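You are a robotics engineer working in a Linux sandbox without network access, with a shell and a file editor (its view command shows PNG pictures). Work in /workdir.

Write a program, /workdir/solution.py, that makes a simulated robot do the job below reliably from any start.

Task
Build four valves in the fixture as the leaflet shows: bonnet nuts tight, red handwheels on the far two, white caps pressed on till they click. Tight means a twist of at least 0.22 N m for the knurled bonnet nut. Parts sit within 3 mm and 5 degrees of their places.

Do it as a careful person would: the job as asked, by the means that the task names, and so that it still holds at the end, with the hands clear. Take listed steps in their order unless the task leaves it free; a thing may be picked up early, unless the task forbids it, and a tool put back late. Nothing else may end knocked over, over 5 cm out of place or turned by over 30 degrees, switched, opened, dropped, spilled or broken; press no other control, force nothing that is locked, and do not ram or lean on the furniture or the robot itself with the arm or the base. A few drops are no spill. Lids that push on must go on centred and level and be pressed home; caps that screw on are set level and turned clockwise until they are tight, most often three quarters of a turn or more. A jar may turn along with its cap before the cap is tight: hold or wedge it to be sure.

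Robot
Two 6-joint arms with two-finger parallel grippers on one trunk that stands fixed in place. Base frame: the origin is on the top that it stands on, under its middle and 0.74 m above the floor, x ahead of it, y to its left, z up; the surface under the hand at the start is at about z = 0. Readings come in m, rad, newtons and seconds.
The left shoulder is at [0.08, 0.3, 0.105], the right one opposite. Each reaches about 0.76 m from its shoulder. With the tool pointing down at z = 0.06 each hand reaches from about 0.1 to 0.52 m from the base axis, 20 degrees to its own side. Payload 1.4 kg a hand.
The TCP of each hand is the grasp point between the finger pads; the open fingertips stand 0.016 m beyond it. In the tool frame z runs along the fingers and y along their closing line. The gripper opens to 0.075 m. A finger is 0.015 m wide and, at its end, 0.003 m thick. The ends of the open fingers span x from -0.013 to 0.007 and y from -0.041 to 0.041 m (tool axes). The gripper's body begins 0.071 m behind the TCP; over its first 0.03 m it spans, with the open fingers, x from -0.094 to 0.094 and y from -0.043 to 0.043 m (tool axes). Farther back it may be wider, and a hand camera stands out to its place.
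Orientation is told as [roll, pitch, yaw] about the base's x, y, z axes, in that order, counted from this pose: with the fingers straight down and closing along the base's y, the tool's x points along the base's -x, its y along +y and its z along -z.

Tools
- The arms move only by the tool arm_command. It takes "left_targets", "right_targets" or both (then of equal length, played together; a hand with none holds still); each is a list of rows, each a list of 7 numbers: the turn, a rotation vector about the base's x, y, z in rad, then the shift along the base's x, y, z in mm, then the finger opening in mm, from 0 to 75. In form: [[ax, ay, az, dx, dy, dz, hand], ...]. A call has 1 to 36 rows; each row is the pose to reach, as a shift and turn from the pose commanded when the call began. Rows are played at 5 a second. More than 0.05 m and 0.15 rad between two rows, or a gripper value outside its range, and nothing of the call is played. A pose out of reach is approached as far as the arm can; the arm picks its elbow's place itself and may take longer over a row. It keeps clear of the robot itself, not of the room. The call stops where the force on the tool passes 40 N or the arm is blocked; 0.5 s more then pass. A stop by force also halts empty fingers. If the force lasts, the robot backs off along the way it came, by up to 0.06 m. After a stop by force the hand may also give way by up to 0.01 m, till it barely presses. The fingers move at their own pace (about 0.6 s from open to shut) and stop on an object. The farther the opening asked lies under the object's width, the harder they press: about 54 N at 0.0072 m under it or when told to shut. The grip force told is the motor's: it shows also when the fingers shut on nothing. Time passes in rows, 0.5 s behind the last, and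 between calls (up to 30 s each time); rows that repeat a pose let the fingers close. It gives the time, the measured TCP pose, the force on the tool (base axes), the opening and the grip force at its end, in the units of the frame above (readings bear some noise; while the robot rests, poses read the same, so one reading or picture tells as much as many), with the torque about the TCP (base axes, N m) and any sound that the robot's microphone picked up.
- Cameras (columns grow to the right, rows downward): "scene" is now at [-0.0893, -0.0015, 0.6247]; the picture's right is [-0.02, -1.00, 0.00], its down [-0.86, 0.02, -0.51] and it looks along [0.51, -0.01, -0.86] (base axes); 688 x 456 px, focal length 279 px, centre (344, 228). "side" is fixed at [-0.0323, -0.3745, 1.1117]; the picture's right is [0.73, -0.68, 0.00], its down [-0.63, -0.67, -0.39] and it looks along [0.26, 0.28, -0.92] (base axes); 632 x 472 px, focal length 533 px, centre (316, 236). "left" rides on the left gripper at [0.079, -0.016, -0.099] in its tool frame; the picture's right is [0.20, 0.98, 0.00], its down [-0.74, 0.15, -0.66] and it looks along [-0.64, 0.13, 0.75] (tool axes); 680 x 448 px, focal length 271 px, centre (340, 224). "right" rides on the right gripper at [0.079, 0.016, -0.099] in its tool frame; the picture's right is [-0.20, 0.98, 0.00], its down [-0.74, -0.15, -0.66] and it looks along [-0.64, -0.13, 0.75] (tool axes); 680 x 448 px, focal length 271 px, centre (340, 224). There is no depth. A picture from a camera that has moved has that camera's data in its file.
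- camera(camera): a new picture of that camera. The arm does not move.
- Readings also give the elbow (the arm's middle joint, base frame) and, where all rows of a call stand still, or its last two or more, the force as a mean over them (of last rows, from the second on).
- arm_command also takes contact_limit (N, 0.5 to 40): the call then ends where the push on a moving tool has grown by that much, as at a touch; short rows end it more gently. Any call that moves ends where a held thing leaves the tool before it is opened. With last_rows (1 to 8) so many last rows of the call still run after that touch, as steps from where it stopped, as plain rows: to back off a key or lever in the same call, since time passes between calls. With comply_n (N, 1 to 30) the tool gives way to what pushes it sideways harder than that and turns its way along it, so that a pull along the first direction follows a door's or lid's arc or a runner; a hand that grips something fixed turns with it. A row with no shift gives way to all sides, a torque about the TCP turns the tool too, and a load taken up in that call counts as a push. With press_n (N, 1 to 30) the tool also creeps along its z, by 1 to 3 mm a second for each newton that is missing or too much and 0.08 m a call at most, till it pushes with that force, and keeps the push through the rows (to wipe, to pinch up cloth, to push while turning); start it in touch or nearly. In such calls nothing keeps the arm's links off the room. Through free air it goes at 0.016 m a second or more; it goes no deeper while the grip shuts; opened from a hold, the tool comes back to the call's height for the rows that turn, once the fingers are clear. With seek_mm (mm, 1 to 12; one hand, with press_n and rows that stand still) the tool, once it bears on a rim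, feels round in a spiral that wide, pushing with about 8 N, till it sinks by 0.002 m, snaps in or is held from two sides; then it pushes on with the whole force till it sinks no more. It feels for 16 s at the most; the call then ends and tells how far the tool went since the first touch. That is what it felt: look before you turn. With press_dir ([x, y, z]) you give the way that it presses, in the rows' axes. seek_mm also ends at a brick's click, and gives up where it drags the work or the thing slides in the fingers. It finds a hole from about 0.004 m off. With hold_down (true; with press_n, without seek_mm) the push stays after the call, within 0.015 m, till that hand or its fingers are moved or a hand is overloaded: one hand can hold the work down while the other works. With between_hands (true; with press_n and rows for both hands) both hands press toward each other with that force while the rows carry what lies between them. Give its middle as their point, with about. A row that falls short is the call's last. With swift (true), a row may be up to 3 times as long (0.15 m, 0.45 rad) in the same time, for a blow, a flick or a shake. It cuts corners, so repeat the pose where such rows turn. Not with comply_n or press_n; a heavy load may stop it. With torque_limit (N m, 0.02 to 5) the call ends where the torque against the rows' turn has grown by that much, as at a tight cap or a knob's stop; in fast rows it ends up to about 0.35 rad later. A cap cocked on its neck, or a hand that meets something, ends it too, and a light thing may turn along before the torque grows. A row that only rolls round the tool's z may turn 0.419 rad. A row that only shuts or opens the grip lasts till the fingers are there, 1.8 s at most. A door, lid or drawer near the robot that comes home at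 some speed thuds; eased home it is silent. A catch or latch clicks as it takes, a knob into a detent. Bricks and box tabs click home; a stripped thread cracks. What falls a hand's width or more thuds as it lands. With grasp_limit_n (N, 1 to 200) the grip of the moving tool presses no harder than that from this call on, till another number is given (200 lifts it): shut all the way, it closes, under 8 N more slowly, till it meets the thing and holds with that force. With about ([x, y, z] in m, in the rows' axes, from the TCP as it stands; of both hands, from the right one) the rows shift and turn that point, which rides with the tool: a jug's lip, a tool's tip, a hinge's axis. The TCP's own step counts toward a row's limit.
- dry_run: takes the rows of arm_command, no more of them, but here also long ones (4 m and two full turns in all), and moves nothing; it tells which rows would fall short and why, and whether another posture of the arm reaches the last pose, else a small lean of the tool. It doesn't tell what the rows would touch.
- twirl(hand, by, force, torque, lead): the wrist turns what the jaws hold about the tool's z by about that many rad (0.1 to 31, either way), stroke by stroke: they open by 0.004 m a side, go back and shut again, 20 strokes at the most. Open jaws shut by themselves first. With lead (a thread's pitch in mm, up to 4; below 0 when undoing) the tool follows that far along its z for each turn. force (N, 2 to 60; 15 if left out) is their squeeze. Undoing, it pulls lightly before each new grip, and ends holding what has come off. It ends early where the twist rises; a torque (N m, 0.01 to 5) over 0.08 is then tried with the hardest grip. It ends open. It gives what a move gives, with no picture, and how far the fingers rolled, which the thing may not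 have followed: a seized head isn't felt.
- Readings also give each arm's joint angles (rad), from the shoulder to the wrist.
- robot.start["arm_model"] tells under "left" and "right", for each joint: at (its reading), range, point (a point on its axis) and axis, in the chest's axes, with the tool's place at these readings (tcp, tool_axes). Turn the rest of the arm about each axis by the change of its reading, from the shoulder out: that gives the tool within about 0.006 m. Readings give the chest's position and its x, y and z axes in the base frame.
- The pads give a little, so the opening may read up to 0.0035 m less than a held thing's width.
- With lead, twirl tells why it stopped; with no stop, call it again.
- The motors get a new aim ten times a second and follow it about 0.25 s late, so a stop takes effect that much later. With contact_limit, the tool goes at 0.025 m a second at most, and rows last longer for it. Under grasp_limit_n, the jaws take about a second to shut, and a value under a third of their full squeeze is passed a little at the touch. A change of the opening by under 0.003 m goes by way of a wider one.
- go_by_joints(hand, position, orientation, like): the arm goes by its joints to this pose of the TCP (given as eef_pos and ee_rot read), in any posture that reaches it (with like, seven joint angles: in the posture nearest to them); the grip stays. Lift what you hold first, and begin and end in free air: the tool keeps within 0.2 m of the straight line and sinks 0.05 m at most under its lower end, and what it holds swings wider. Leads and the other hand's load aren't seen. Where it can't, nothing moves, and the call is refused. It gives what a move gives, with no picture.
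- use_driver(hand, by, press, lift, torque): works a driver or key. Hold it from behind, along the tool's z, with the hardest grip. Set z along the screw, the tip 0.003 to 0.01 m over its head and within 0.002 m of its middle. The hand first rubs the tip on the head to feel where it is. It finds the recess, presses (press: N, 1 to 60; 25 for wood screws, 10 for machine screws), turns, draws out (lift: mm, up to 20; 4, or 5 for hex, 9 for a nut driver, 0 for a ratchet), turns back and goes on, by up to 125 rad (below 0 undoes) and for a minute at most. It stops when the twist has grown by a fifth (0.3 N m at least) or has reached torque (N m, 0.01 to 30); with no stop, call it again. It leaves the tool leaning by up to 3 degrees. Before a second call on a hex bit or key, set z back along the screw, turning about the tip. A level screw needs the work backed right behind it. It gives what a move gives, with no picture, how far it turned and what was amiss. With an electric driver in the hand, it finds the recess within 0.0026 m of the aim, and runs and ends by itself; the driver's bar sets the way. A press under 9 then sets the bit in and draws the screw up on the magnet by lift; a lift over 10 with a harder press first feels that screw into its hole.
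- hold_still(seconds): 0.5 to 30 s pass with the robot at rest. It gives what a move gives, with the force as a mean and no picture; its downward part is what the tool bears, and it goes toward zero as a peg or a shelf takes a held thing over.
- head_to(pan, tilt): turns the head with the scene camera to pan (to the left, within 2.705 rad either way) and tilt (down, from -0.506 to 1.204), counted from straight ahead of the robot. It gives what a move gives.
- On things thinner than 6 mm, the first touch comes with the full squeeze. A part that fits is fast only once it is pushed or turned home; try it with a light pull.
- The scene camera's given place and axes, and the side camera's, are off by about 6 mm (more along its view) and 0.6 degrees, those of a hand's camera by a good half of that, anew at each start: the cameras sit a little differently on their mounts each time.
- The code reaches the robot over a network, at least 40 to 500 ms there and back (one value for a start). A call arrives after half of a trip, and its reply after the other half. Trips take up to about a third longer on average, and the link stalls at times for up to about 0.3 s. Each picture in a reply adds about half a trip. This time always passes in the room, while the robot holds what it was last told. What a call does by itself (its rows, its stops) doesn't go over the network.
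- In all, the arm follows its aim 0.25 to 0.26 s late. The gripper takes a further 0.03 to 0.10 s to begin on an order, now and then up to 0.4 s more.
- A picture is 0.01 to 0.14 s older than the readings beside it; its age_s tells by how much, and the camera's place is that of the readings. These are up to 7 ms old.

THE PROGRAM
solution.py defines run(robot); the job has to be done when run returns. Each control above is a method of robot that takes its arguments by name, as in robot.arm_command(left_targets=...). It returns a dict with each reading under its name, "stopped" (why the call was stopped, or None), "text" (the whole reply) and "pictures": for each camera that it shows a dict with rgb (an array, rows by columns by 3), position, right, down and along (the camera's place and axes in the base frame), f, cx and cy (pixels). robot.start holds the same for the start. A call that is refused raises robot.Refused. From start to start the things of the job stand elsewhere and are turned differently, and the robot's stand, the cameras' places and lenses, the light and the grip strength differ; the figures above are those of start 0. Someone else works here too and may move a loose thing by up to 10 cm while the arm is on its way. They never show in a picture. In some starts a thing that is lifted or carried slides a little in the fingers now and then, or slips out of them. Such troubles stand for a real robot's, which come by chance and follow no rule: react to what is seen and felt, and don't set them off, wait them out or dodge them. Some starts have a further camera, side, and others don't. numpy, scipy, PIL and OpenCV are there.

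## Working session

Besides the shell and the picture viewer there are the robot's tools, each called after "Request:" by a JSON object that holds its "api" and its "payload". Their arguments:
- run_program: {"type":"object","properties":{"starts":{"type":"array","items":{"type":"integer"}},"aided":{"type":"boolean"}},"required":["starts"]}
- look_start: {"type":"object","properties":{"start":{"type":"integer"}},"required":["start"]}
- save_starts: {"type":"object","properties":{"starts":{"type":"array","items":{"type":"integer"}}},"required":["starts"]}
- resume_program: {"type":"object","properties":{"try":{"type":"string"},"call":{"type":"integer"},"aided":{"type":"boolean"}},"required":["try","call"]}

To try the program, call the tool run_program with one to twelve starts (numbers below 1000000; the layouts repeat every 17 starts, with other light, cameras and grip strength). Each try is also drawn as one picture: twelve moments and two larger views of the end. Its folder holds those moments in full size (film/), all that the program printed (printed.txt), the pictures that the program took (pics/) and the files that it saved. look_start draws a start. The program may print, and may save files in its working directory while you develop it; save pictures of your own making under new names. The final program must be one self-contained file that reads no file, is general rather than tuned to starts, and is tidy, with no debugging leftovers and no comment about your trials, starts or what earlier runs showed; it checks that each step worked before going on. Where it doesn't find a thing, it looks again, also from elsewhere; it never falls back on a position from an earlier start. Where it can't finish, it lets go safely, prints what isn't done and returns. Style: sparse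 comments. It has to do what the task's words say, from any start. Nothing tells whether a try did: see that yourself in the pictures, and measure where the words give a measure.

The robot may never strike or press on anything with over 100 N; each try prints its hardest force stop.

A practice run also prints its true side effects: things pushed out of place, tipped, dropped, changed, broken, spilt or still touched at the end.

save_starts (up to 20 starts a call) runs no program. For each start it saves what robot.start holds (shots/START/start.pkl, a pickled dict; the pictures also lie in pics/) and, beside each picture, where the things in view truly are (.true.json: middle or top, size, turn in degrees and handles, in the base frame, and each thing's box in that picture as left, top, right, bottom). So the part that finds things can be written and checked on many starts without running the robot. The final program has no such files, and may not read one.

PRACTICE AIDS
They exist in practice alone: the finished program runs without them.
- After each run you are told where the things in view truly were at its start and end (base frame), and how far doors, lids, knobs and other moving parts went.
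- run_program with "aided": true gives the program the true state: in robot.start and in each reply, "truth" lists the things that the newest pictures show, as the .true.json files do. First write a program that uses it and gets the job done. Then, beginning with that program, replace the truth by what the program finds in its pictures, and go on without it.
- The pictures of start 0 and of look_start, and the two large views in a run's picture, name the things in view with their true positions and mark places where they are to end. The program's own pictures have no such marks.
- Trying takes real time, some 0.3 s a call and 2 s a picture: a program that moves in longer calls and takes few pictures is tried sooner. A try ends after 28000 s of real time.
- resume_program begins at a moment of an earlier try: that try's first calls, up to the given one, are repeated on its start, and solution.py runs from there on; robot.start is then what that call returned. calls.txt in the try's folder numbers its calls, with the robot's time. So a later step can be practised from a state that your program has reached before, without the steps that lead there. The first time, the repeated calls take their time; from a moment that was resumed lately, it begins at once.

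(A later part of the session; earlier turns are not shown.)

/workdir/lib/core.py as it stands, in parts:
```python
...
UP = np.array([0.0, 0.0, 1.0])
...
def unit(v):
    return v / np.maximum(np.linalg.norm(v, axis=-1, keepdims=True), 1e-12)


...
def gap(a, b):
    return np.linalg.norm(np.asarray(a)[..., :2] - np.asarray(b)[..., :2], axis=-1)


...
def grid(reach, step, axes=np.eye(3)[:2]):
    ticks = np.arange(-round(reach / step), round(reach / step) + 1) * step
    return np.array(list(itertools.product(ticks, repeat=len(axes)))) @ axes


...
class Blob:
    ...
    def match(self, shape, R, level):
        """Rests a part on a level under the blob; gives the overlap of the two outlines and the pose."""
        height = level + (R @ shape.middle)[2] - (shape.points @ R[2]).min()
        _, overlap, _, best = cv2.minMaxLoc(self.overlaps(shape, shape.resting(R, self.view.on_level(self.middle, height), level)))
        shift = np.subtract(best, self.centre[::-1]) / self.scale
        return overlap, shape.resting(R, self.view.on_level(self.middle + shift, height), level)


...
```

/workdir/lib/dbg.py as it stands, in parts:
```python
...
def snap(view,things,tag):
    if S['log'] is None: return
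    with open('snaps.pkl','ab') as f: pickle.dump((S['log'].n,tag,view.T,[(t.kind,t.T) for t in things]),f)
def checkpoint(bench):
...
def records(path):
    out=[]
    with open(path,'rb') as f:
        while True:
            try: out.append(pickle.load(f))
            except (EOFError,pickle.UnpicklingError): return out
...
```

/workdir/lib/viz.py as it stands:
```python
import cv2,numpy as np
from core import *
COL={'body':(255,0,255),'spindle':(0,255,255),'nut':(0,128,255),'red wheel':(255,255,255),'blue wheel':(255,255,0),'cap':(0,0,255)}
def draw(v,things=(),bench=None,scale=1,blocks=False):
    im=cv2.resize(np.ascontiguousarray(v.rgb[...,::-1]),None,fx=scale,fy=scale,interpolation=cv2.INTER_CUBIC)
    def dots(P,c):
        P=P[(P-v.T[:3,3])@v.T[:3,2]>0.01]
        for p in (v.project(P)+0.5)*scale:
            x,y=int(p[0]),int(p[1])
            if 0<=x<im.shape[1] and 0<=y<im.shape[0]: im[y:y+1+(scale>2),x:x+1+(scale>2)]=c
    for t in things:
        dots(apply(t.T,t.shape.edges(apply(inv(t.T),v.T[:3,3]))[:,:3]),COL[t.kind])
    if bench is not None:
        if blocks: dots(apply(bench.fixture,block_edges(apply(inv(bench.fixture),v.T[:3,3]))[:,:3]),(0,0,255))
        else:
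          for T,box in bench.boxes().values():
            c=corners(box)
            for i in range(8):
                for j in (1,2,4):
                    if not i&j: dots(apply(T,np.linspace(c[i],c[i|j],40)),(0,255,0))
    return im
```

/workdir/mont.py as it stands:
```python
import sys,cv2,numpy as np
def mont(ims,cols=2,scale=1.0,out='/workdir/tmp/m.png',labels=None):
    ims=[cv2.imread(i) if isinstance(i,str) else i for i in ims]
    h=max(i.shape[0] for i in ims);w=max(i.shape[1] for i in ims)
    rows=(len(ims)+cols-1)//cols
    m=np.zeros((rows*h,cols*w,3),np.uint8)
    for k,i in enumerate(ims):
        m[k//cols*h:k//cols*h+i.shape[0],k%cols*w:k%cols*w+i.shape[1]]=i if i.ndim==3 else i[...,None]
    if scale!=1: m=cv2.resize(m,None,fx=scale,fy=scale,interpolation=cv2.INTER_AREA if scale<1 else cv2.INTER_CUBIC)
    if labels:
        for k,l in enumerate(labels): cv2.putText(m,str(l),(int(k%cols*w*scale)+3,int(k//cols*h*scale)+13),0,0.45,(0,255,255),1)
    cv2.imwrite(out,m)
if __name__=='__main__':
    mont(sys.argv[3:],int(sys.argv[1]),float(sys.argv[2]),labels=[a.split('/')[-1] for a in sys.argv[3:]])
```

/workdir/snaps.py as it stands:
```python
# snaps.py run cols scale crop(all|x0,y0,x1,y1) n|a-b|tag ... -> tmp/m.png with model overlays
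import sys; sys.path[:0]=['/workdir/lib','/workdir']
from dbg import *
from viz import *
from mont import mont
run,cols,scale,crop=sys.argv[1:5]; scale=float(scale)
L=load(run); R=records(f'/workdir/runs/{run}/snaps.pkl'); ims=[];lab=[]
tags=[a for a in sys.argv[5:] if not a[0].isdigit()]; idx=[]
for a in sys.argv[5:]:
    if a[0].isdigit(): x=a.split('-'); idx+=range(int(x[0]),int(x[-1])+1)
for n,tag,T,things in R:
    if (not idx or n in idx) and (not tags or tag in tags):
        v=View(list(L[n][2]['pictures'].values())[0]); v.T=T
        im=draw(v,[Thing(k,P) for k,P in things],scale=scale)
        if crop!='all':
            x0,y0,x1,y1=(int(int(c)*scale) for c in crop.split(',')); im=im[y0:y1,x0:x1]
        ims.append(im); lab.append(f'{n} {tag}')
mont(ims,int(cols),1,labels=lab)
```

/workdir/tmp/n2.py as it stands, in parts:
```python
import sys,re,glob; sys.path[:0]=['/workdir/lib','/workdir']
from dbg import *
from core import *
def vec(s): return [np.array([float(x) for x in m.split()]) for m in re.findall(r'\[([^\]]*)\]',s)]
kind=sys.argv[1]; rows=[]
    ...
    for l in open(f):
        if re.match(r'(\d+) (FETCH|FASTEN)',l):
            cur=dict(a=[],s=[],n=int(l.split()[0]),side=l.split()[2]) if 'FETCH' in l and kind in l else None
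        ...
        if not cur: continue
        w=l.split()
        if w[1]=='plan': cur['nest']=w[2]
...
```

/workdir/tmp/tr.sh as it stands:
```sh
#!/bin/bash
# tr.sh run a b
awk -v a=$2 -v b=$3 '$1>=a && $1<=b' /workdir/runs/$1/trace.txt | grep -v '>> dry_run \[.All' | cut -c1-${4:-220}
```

View /workdir/tmp/m.png

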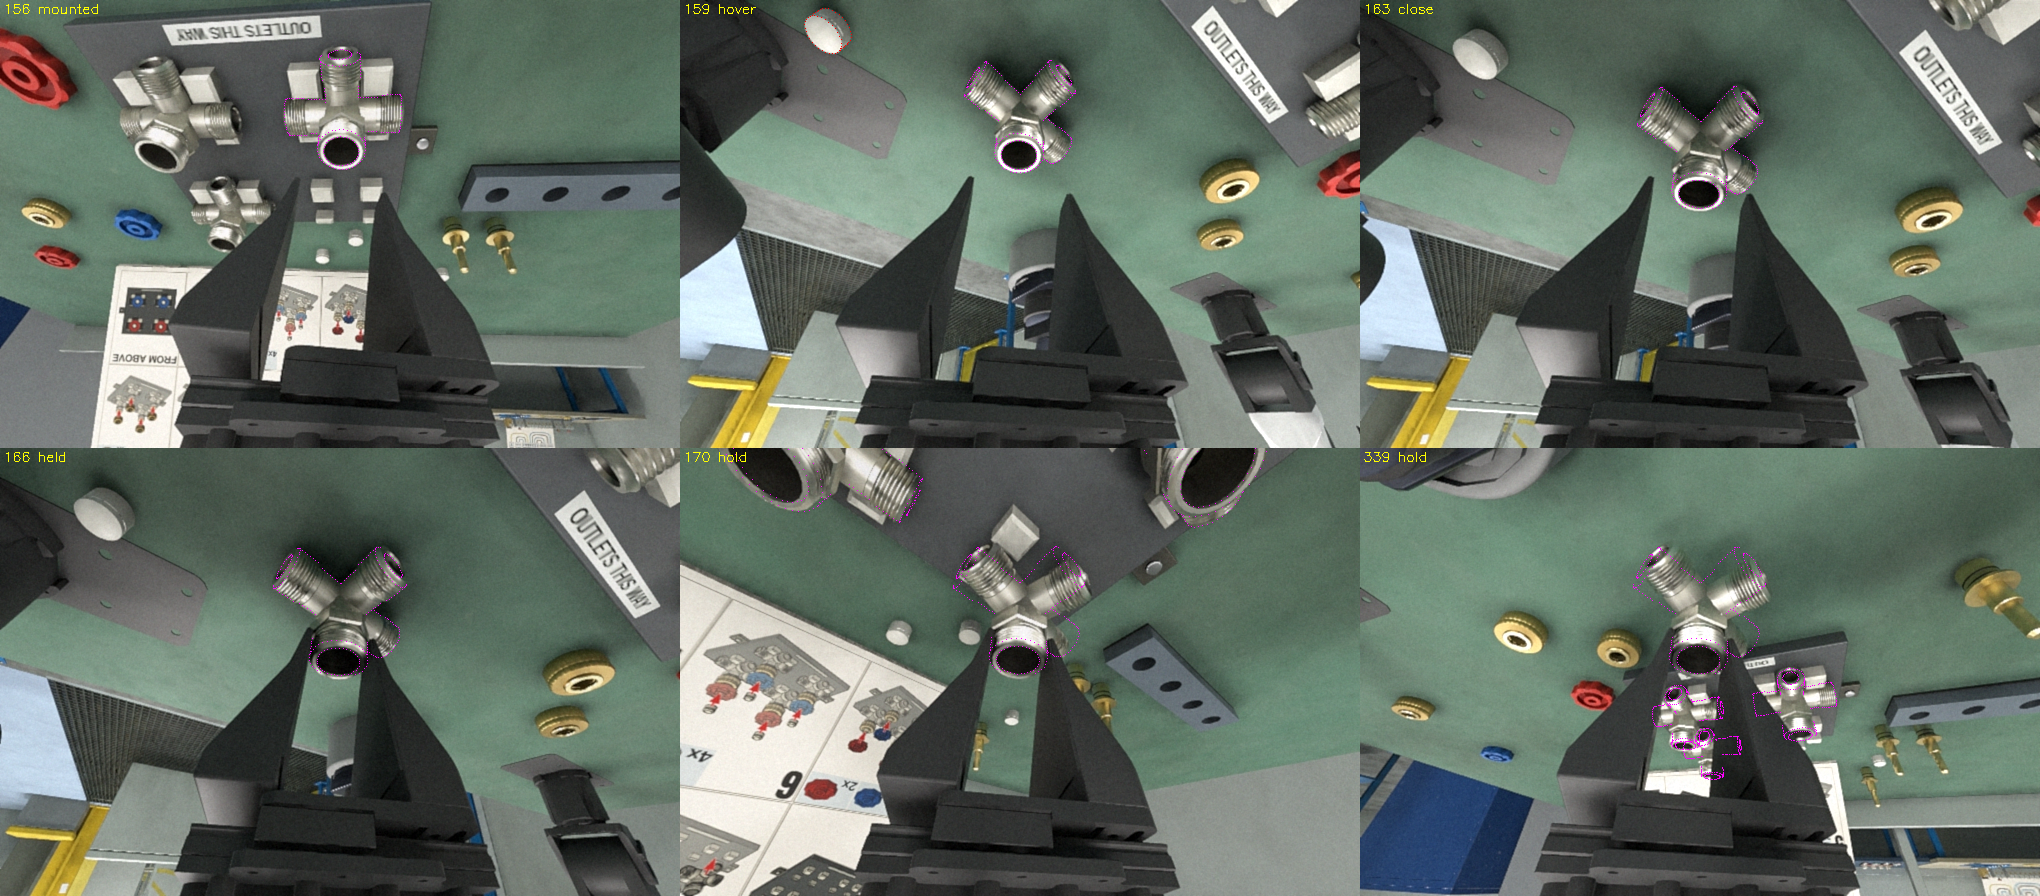

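```bash
cd /workdir/tmp && for k in nut body spindle wheel cap; do echo $k; python3 n2.py $k 019 | awk '{printf "%s ", $7; s+=$7} END {print " mean", s/NR}'; done;  python3 n2.py nut 019 | awk '$7>5'; grep -H -E "TROUBLE|SLID|SEARCH|PUSH" ../runs/019_*/trace.txt | cut -c9-170 | grep -v "start5/\|start22/"
```

```text
nut
2 2 1 4 14 3 1 2 2 10 1 2 5 2 1 4 2 5 5 6 1 2 30 14 1 11 2 7 7 2 3 8 3 1 1 1 2 3 17 1 2 4 1 1 7 30 1 18 3  mean 5.26531
body
1 1 1 1 1 1 1 1 1 1 1 1 1 1 1 1 1 1 1 30 1 1 1 1 1 1 1 1 1 1 1 1 1 1 1 1 1 1 1 1 1 1 1 1 1 1 1 1 1  mean 1.59184
spindle
1 1 1 1 1 1 1 1 1 1 2 2 2 1 1 1 1 1 1 1 1 1 1 1 1 1 1 1 1 1 1 18 1 1 1 2 1 1 1 1 1 1 1 1 1 1 1 1  mean 1.4375
wheel
1 1 1 1 1 1 2 1 1 1 1 2 2 1 1 1 1 15 1 1 1 1 1 11 2 1 1 1 1 1 4 1 2 1 1 1 1 1 1 1 1 1 1 1 1 1 1 1  mean 1.66667
cap
0.07 start24 493 nest 2 hops 14 lean 0.40 F [ 0.16  0.75 -2.14] block 9.5 drag [-0.2  0.3]
0.09 start5 463 nest 1 hops 10 lean 0.17 F [ 0.25  0.25 -2.89] block 9.8 drag [0.3 0.4]
0.10 start33 433 nest 2 hops 6 lean 0.18 F [ 0.52  0.49 -5.19] block 9.1 drag [-0.3  0.6]
0.11 start28 272 nest 2 hops 30 lean 0.19 F [ 0.57 -0.52 -5.21] block 8.8 drag [0. 0.]
0.11 start33 581 nest 0 hops 14 lean 0.18 F [ 0.42  0.29 -3.8 ] block 8.2 drag [0.3 0.3]
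0.11 start22 702 nest 0 hops 11 lean 0.18 F [ 0.4  -0.26 -3.61] block 10.0 drag [ 0.3 -0.4]
0.12 start19 266 nest 2 hops 7 lean 0.19 F [ 0.58 -0.48 -5.  ] block 9.6 drag [ 0.2 -0. ]
0.12 start22 604 nest 2 hops 7 lean 0.19 F [ 0.58 -0.5  -5.  ] block 9.1 drag [0.2 0.2]
0.13 start44 411 nest 2 hops 8 lean 0.18 F [ 0.79  0.31 -6.27] block 11.7 drag [0.3 0.1]
0.14 start44 536 nest 1 hops 17 lean 0.18 F [ 0.64 -0.03 -4.56] block 9.1 drag [ 0.1 -0.1]
0.17 start24 396 nest 1 hops 7 lean 0.28 F [ 0.89 -0.84 -5.26] block 8.3 drag [-0.2 -0.3]
0.20 start28 633 nest 0 hops 30 lean 0.37 F [ 0.46  0.51 -2.26] block 8.0 drag [0.4 0.9]
0.24 start19 532 nest 0 hops 18 lean 0.41 F [ 0.52  0.58 -2.18] block 8.6 drag [0.1 0.5]
019_start19/trace.txt:801 hold 0.43 0.85 SLID [-1.06 0.16 1.88] [0.00 0.00 -0.00]
019_start26/trace.txt:156 TROUBLE the body slipped out of the fingers
019_start26/trace.txt:173 TROUBLE the body slipped out of the fingers
019_start28/trace.txt:822 TROUBLE the nut does not go into its seat
019_start28/trace.txt:1057 TROUBLE the cap has turned in the fingers
019_start33/trace.txt:237 hold 0.36 0.58 SLID [8.3 0.2 -0.8] [-0.00 0.17 0.01]
019_start33/trace.txt:912 TROUBLE no clear way
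019_start33/trace.txt:918 hold 0.49 0.89 SLID [-1.21 -0.16 2.10] [0.00 -0.00 -0.00]
019_start34/trace.txt:142 TROUBLE the body is not between the fingers
019_start35/trace.txt:111 TROUBLE the part is not where it was seen
019_start37/trace.txt:517 hold 0.54 0.75 SLID [3.05 -0.11 0.60] [0.00 0.06 -0.01]
019_start38/trace.txt:137 TROUBLE the body slipped out of the fingers
019_start44/trace.txt:266 TROUBLE no way to get at the spindle
019_start44/trace.txt:274 PUSH
019_start44/trace.txt:425 hold 0.58 0.82 SLID [1.36 0.07 -1.97] [0.00 0.04 -0.00]Traceback (most recent call last):
  File "/workdir/tmp/n2.py", line 16, in <module>
    if w[1]=='plan': cur['nest']=w[2]
       ~^^^
IndexError: list index out of range
awk: cmd. line:1: fatal: division by zero attempted
```

```bash
cd /workdir/tmp && sed -i "s/        w=l.split()/        w=l.split()+['']/" n1.py n2.py; for x in "019_start28 272 450" "019_start28 633 825" "019_start44 536 660" "019_start19 532 660"; do echo "== $x"; ./tr.sh $x 170 | grep -E "close|held|hold|mounted|sight" | head -8;  ./tr.sh $x 170 | grep -E "sunk" | awk '{printf "%s %s %s ", $3,$4,$5}'; echo; done; python3 n1.py spindle 019 | awk '$4>3';  python3 n1.py wheel 019 | awk '$4>3'; python3 n1.py cap 019 | awk '$4>2'; python3 n1.py nut 019 | awk '$4>4'
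```

```text
== 019_start28 272 450
272 sight [-0.72 -1.84 0.95]
272 mounted spindle 1 [-0.42 0.29 -0.94] 0.00 0.69 90
277 close look [0.68 0.53 0.08] 0.39 0.69
280 held [0.35 -0.35 0.18] 0.23 0.00 0.73
283 sight [-0.32 0.45 0.27]
283 hold 0.76 0.66  [-0.07 -0.02 -0.04] [0.00 0.00 -0.00]
283 mounted spindle 2 [-1.41 -0.34 -0.03] 0.00 0.70 62
[0.7 -0.6 8.5] [-0.9 1.6 8.8] [0.4 -1.2 8.8] [-1.6 0.5 9.0] [1.0 -0.7 8.8] [-1.5 0.8 8.8] [0.3 1.0 8.7] [0.2 0.9 8.5] [-1.7 1.1 8.7] [-0.3 0.6 8.6] [2.7 -0.5 9.0] [1.4 1.1 8.8] [-0.4 -3.2 8.9] [-1.1 0.9 8.6] [-0.5 -2.2 8.8] [-1.4 0.2 9.0] [-0.8 -1.3 8.9] [2.0 0.9 9.0] [1.6 -0.1 8.7] [1.2 -2.5 9.0] [-0.7 1.0 8.9] [1.2 -1.7 8.9] [-0.8 0.1 8.7] [0.7 2.1 8.8] [-1.2 2.0 8.7] [-1.8 -1.2 8.5] [-0.9 -0.5 8.9] [2.9 -2.8 8.7] [-1.9 1.5 8.7] 
== 019_start28 633 825
633 sight [-0.89 0.88 -0.35]
633 mounted nut 1 [-0.42 -0.22 0.84] 0.00 0.63 67
638 close look [-2.36 -1.28 0.48] 1.47 0.55
641 held [1.03 0.58 0.18] 1.11 0.01 0.84
644 sight [-0.33 -0.22 -1.57]
644 hold 0.78 0.82  [0.11 -0.18 -0.09] [0.00 0.00 -0.00]
644 mounted spindle 0 [-1.98 -1.21 -0.06] 0.00 0.80 75
[0.1 0.2 7.7] [0.3 -0.1 8.1] [1.8 -0.4 8.3] [-1.5 -0.4 8.1] [-0.7 -1.3 8.4] [-0.2 -0.3 7.7] [-0.5 2.7 8.0] [2.0 -0.3 7.7] [1.6 0.1 8.1] [0.3 2.3 8.3] [-0.3 0.8 7.8] [-1.7 0.6 8.0] [-1.4 -0.1 7.9] [-0.3 3.1 8.1] [0.7 -0.4 7.8] [-1.7 -0.7 8.5] [0.3 3.0 7.8] [0.2 -2.4 8.5] [0.7 -1.1 7.5] [-1.2 -0.8 7.9] [-0.6 -0.9 7.6] [-1.4 -1.3 8.3] [1.0 0.7 8.3] [-1.2 3.0 7.7] [2.8 1.5 7.7] [-1.7 1.3 8.0] [-1.7 -0.9 8.3] [-1.5 -0.3 7.9] [-1.6 -1.7 8.3] [-0.6 -1.9 7.4] 
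== 019_start44 536 660
544 close look [0.97 -0.89 1.31] 1.40 0.63
549 held [-0.40 -0.80 0.20] 0.95 0.01 0.63
552 sight [0.26 0.65 -0.60]
552 hold 0.68 0.74  [-0.04 0.08 0.03] [0.00 -0.00 -0.00]
552 mounted spindle 1 [-1.38 0.77 -0.05] 0.00 0.85 77
652 sight [0.24 0.13 -0.28]
652 mounted nut 1 [-0.28 0.61 -1.09] 0.00 0.65 74
654 sight [-0.21 -0.27 -1.11]
[-0.3 -0.4 9.1] [0.9 0.2 9.2] [-1.8 -0.9 9.3] [0.0 -0.8 8.8] [-0.7 0.4 9.2] [-0.0 1.5 9.0] [2.3 -1.4 8.9] [1.9 -0.5 9.3] [1.6 1.8 9.2] [-1.5 1.3 9.3] [0.7 -2.2 8.9] [0.9 -1.2 9.4] [1.3 1.1 9.1] [-1.3 -0.9 9.1] [0.9 -1.6 9.1] [-3.8 0.0 9.0] [-0.25 0.68 -0.53] 
== 019_start19 532 660
532 sight [-1.32 1.43 -0.55]
532 mounted nut 1 [0.16 -0.48 -0.72] 0.00 0.65 69
537 close look [1.31 0.26 0.46] 0.22 0.73
541 held [0.49 0.32 -0.19] -0.23 0.01 0.72
544 sight [0.51 -0.30 -0.88]
544 hold 0.62 0.71  [0.13 -0.08 -0.10] [0.00 -0.00 -0.00]
544 mounted spindle 0 [-1.44 0.24 -0.06] 0.00 0.92 98
658 sight [-1.50 1.34 1.08]
[-0.3 -0.1 8.7] [0.1 1.1 8.6] [0.1 2.1 8.8] [-0.3 2.1 8.4] [0.0 0.8 8.6] [-1.1 -0.5 8.6] [0.9 -0.1 8.5] [0.8 -0.6 8.5] [-1.1 -0.9 8.2] [-1.5 0.4 8.4] [1.2 1.8 8.7] [2.5 2.0 8.7] [1.3 -0.3 8.8] [-1.8 -1.1 8.6] [2.0 1.1 8.7] [-1.8 1.6 8.8] [-1.3 -1.6 8.1] [3.8 0.0 -1.5] 
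start33 225 hops 18 heldz 0.0 tan 0.79 block 19.0 final z 4.2 al -3.0 -2.5  sunk -6.4 -3.1  guide -0.1 0.6  first -0.1 0.0 -> -0.1 -0.8
start22 1053 hops 11 heldz 0.4 tan 1.46 block 22.9 final z -1.1 al 3.1 -0.2  sunk 2.7 -0.8  guide -1.3 0.3  first -0.4 0.4 -> -0.1 1.3
start37 570 hops 15 heldz 0.3 tan 1.12 block 22.6 final z -1.3 al 2.8 -1.6  sunk 3.5 -2.5  guide -1.7 0.2  first 0.3 0.3 -> 0.7 0.3
start5 605 hops 4 heldz -0.3 tan 1.13 block 23.3 final z -0.7 al 0.1 -1.4  sunk 0.4 -2.6  guide -0.7 1.5  first -0.1 0.3 -> 1.1 0.5
start19 266 hops 7 heldz 0.3 tan 1.18 block 9.6 final z 0.0 al 0.4 -1.7  sunk 1.9 -1.1  guide -1.5 -0.3  first -0.2 0.3 -> -1.0 0.5
start19 447 hops 5 heldz -0.4 tan 1.08 block 9.9 final z 1.7 al -0.4 -0.8  sunk 2.4 -1.6  guide -1.8 -0.4  first 0.4 0.1 -> 1.0 -0.5
start19 532 hops 18 heldz -0.2 tan 1.85 block 8.6 final z -1.5 al 1.9 -2.1  sunk 3.5 -1.4  guide -1.2 0.8  first -0.3 0.3 -> -0.3 0.0
start22 604 hops 7 heldz -0.1 tan 1.15 block 9.1 final z -0.4 al 0.5 -1.4  sunk 1.6 -1.4  guide -1.3 0.3  first 0.1 -0.2 -> -0.0 0.4
start22 702 hops 11 heldz 0.7 tan 1.10 block 10.0 final z 0.3 al -1.9 -0.3  sunk -0.8 -1.0  guide -0.9 0.3  first -0.2 -0.2 -> 0.8 0.4
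start22 894 hops 5 heldz 0.5 tan 1.22 block 9.4 final z -0.3 al 0.9 0.2  sunk 1.5 0.5  guide -1.1 0.6  first 0.3 0.4 -> 0.0 0.2
start24 396 hops 7 heldz 0.7 tan 1.35 block 8.3 final z -0.8 al 2.3 0.6  sunk 1.7 -0.8  guide -1.8 0.6  first 0.3 0.6 -> 0.8 -0.4
start24 493 hops 14 heldz 2.2 tan 1.72 block 9.5 final z -0.8 al 0.3 -1.9  sunk 0.3 -2.5  guide 0.8 1.4  first -0.1 0.2 -> 0.4 0.5
start28 272 hops 30 heldz 0.2 tan 1.17 block 8.8 final z -0.6 al -0.0 0.7  sunk 1.6 0.6  guide -0.9 -1.1  first 0.1 -0.3 -> 0.9 -0.1
start28 633 hops 30 heldz 1.1 tan 1.64 block 8.0 FAIL  guide -2.3 -0.4  first 0.1 -0.5 -> 0.2 0.1
start33 433 hops 6 heldz 0.2 tan 1.10 block 9.1 final z -0.2 al 0.2 -0.4  sunk 0.2 -1.3  guide -1.2 0.9  first -0.2 -0.3 -> -0.8 0.6
start33 581 hops 14 heldz -0.5 tan 1.09 block 8.2 final z -1.5 al 1.6 -1.8  sunk 2.0 -1.2  guide -1.5 0.1  first -0.1 -0.4 -> 0.6 0.4
start37 278 hops 5 heldz 0.8 tan 1.04 block 9.6 final z -0.4 al -1.3 0.7  sunk 0.1 -0.1  guide -1.5 -0.3  first 0.1 -0.0 -> 0.8 -0.1
start44 411 hops 8 heldz 0.7 tan 1.13 block 11.7 final z 1.9 al -2.6 -0.4  sunk -2.1 0.7  guide -0.9 -0.1  first -0.1 0.6 -> 0.2 0.0
start44 536 hops 17 heldz 0.9 tan 1.14 block 9.1 final z -0.5 al -2.8 0.5  sunk -0.3 0.6  guide -1.5 0.6  first -0.6 0.0 -> -0.2 -0.4
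start5 463 hops 10 heldz 0.9 tan 1.13 block 9.8 final z -0.1 al -0.8 0.2  sunk 0.3 -0.4  guide -1.0 0.5  first 0.4 0.9 -> 0.3 0.9Traceback (most recent call last):
  File "/workdir/tmp/n1.py", line 15, in <module>
    if w[1]=='held': cur['z']=float(l.split(']')[1].split()[0])
       ~^^^
IndexError: list index out of range
```

```bash
cd /workdir/tmp && cat > n3.py <<'E'
import sys,re,glob; sys.path[:0]=['/workdir/lib','/workdir']
from dbg import *
from core import *
from scipy.optimize import minimize
from scipy.special import expit
def vec(s): return [np.array([float(x) for x in m.split()]) for m in re.findall(r'\[([^\]]*)\]',s)]
kind=sys.argv[1]; D=[]
for f in [f for r in sys.argv[2:] for f in sorted(glob.glob(f'/workdir/runs/{r}_*/trace.txt'))]:
    snaps={n:(T,th) for n,tag,T,th in records(f.replace('trace.txt','snaps.pkl')) if tag=='hold'}
    cur=None;out=[]
    for l in open(f):
        if re.match(r'(\d+) (FETCH|FASTEN)',l):
            cur=dict(a=[],s=[],n=int(l.split()[0]),side=l.split()[2]) if 'FETCH' in l and kind in l else None
            if cur: out.append(cur)
        if not cur: continue
        w=l.split()+['','']
        if w[1]=='held': cur['z']=float(l.split(']')[1].split()[0])
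        if w[1]=='hold' and 'ray' not in cur:
            T,th=snaps[int(w[0])]; cur['ray']=unit(th[0][1][:3,3]+[0,0,.012]-T[:3,3])
        if w[1]=='mounted' and 'm' not in cur: cur['m']=vec(l)[0]
        if w[1]=='aligned': cur['a'].append(vec(l)[1])
        if w[1]=='sunk': cur['s'].append(vec(l))
    for c in out:
        if not c['s']: continue
        u=unit(c['ray']*[1,1,0]); B=np.array([u,np.cross(UP,u)]).T; s=np.array(c['s']); a=np.array(c['a'])[:len(s)]; bad=s[:,0,2]>5
        tan=gap(c['ray'],(0,0))/-c['ray'][2]
        corr=c['z']*tan if '/017' in f else 1.15*gap(c['ray'],(0,0))*c['z']*np.exp(-(c['z']/1.8)**2)
        sw=(s[bad,1]-a[bad]).sum(0)/(bad.sum()+1)
        D.append((a@B,sw@B,bad,c['m']@B,c['z'],corr,1 if c['side']=='left' else -1,tan))
G=grid(5,0.25,np.eye(2))
names='bu bv gu gv z side su sv r s al tan'.split()
x0=np.array([0,0,0,0,0.5,0,1,1,0.8,0.3,0.5,0.])
def nll(x):
    bu,bv,gu,gv,z,sd,su,sv,r,s,al,tn=x; t=0
    for a,sw,bad,g,hz,corr,side,tan in D:
        mu=np.array([bu+gu*g[0]+z*hz-corr+tn*(tan-1.15),bv+gv*g[1]+sd*side])
        pr=np.exp(-0.5*(((G-mu)/[su,sv])**2).sum(1)); pr/=pr.sum()+1e-300
        p=expit((r-np.linalg.norm(G[:,None]-a-al*sw,axis=2))/abs(s))
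        t-=np.log(pr@np.where(bad,1-p,p).prod(1)+1e-9)
    return t+0.5*(((x-x0)/[2,2,1,1,1,1,1,1,1,.3,.4,1.5])**2).sum()
r=minimize(nll,x0); print(len(D),r.fun,nll(x0),'mean guide',np.mean([d[3] for d in D],0),np.std([d[3] for d in D],0),'hz',np.mean([d[4] for d in D]))
print(' '.join(f'{n}={v:.2f}±{e:.2f}' for n,v,e in zip(names,r.x,np.sqrt(np.diag(r.hess_inv)))))
E
python3 n3.py nut 017 019 & python3 n3.py wheel 017 019; wait
```

```text
97 83.10542478228567 165.81340663079288 mean guide [-0.945 -0.128] [0.563 0.579] hz 0.7018556701030926
bu=0.12±0.45 bv=-0.60±0.32 gu=-1.11±0.37 gv=-0.66±0.42 z=0.73±0.36 side=0.19±0.30 su=1.52±0.26 sv=1.27±0.30 r=3.17±0.44 s=-0.16±0.12 al=0.40±0.38 tan=1.38±0.82
99 233.41633404957153 250.5234249758292 mean guide [-0.857  0.01 ] [0.746 0.643] hz 0.28181818181818175
bu=0.10±0.28 bv=-0.35±0.25 gu=-0.13±0.28 gv=-0.31±0.33 z=0.60±0.33 side=0.49±0.25 su=1.10±0.30 sv=1.14±0.37 r=0.94±0.35 s=0.62±0.12 al=0.52±0.29 tan=2.27±0.63
```

```bash
cd /workdir/tmp && ./tr.sh 019_start28 1045 1075 170 | grep -v "every row\| sink "; ./tr.sh 019_start33 895 925 200 | grep -v "every row\| sink "; ./tr.sh 019_start35 100 125 170 | grep -v "every row\| sink "; ./tr.sh 019_start44 255 285 200 | grep -v "every row\| sink "; cd ..; python3 snaps.py 019_start28 4 2.5 260,120,440,260 1046-1064; cp tmp/m.png tmp/m1.png; python3 snaps.py 019_start33 3 1 all 230-240 350-365
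```

```text
1045 hover cap True cap [523.3 54.8 7.1] [0.29 1.86 0.38] 1.24 tilt 0.11
1046 plan 0 [371.6 103.5 96.5] lean 0.29 0.29 tilt 0.11 0.00
1048 close look [0.21 -0.85 0.51] 0.73 1.00
1053 grip 16.00 [0.25 1.18 -1.44] [-0.47 1.01 -0.83 -0.42 -0.17 -0.55]
1054 held [-2.44 -1.14 -0.63] -0.36 0.00 0.44
1057 sight [0.14 1.09 -0.20]
1057 hold 0.17 0.35  [-0.35 0.30 -0.36] [-0.00 0.00 0.00]
1057 TROUBLE the cap has turned in the fingers
1062 hold 0.47 0.38  [-0.12 -0.07 -0.07] [-0.00 0.00 -0.00]
1068 FETCH left cap [140.3 20.4 7.2]
1071 hover cap True cap [140.3 20.4 7.2] [1.82 0.63 -0.06] 1.17 tilt 0.07
1073 plan 0 [371.6 103.5 96.5] lean 0.20 0.19 tilt 0.07 0.00
1075 close look [1.67 -0.32 -0.85] -0.93 0.98
897    >> arm_command ['heard: snap']
898 sunk [0.15 1.25 -0.68] [0.14 1.15 -0.58]
901 sight [0.57 0.22 0.67]
901 mounted cap 3 [-0.20 -0.12 0.34] 0.00 0.97 58
901 FETCH right cap [55.7 60.7 7.1]
904 hover cap True cap [55.7 60.7 7.1] [-1.31 1.40 0.38] 1.15 tilt 0.07
906 plan 1 [365.8 -210.2 96.5] lean 0.10 0.10 tilt 0.07 0.00
908 close look [1.07 0.02 -0.76] -0.45 0.98
910 grip 16.00 [-0.28 0.71 -0.46] [1.53 0.42 0.12 -0.63 -0.04 -1.27]
911 held [1.15 0.45 0.01] -0.09 0.00 1.00
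912 TROUBLE no clear way
918 hold 0.49 0.89 SLID [-1.21 -0.16 2.10] [0.00 -0.00 -0.00]
924 FETCH right cap [139.3 -0.2 7.2]
101 aligned 0 [0.00 0.00 0.00] [0.4 -0.2 16.2]
105 sunk [0.01 0.74 -0.73] [-0.68 1.23 -0.77]
108 sight [-0.30 -0.09 0.19]
108 mounted body 2 [-0.53 0.51 -1.23] 0.01 0.69 222
108 FETCH left body [77.6 100.7 23.9]
111 hover body False body [77.6 100.7 23.9] [0.00 0.00 0.00] 0.94 tilt 0.20
111 TROUBLE the part is not where it was seen
116 FETCH left body [114.1 46.9 23.7]
119 hover body True body [114.1 46.9 23.7] [0.46 1.29 2.29] 0.97 tilt 0.26
121 plan 0 [326.1 154.3 26.6] lean 0.20 0.19 tilt 0.26 0.00
123 close look [1.04 0.35 -0.39] 0.05 0.68
125 grip 27.90 [-0.14 0.26 -1.08] [-1.35 -0.04 0.57 -0.69 -0.01 -0.14]
256 sight [0.16 1.00 -0.62]
256 hold 0.80 0.85  [-0.06 -0.04 0.05] [0.00 -0.00 -0.00]
256 mounted body 1 [-1.08 0.85 0.01] 0.00 0.70 176
257 aligned 0 [0.00 0.00 0.00] [-0.6 0.2 24.1]
262 sunk [0.99 -0.01 -1.65] [0.91 -0.21 -1.67]
265 sight [0.65 -0.52 -0.18]
265 mounted spindle 1 [-0.46 0.67 -1.14] 0.00 0.85 113
265 FETCH right spindle [36.1 -138.5 14.8]
266    >> dry_run ["right hand would fall short: row 24 (row 24: the arm would meet the robot's body; short by 0.019 m and 0.0 rad; no clear posture reaches the last pose from here; it does with the t
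266 TROUBLE no way to get at the spindle
273 FETCH left spindle [36.1 -138.5 14.8]
274 PUSH
277 hover spindle True spindle [36.1 -138.5 14.8] [0.28 -2.74 -1.14] 0.77 tilt 77.50
```

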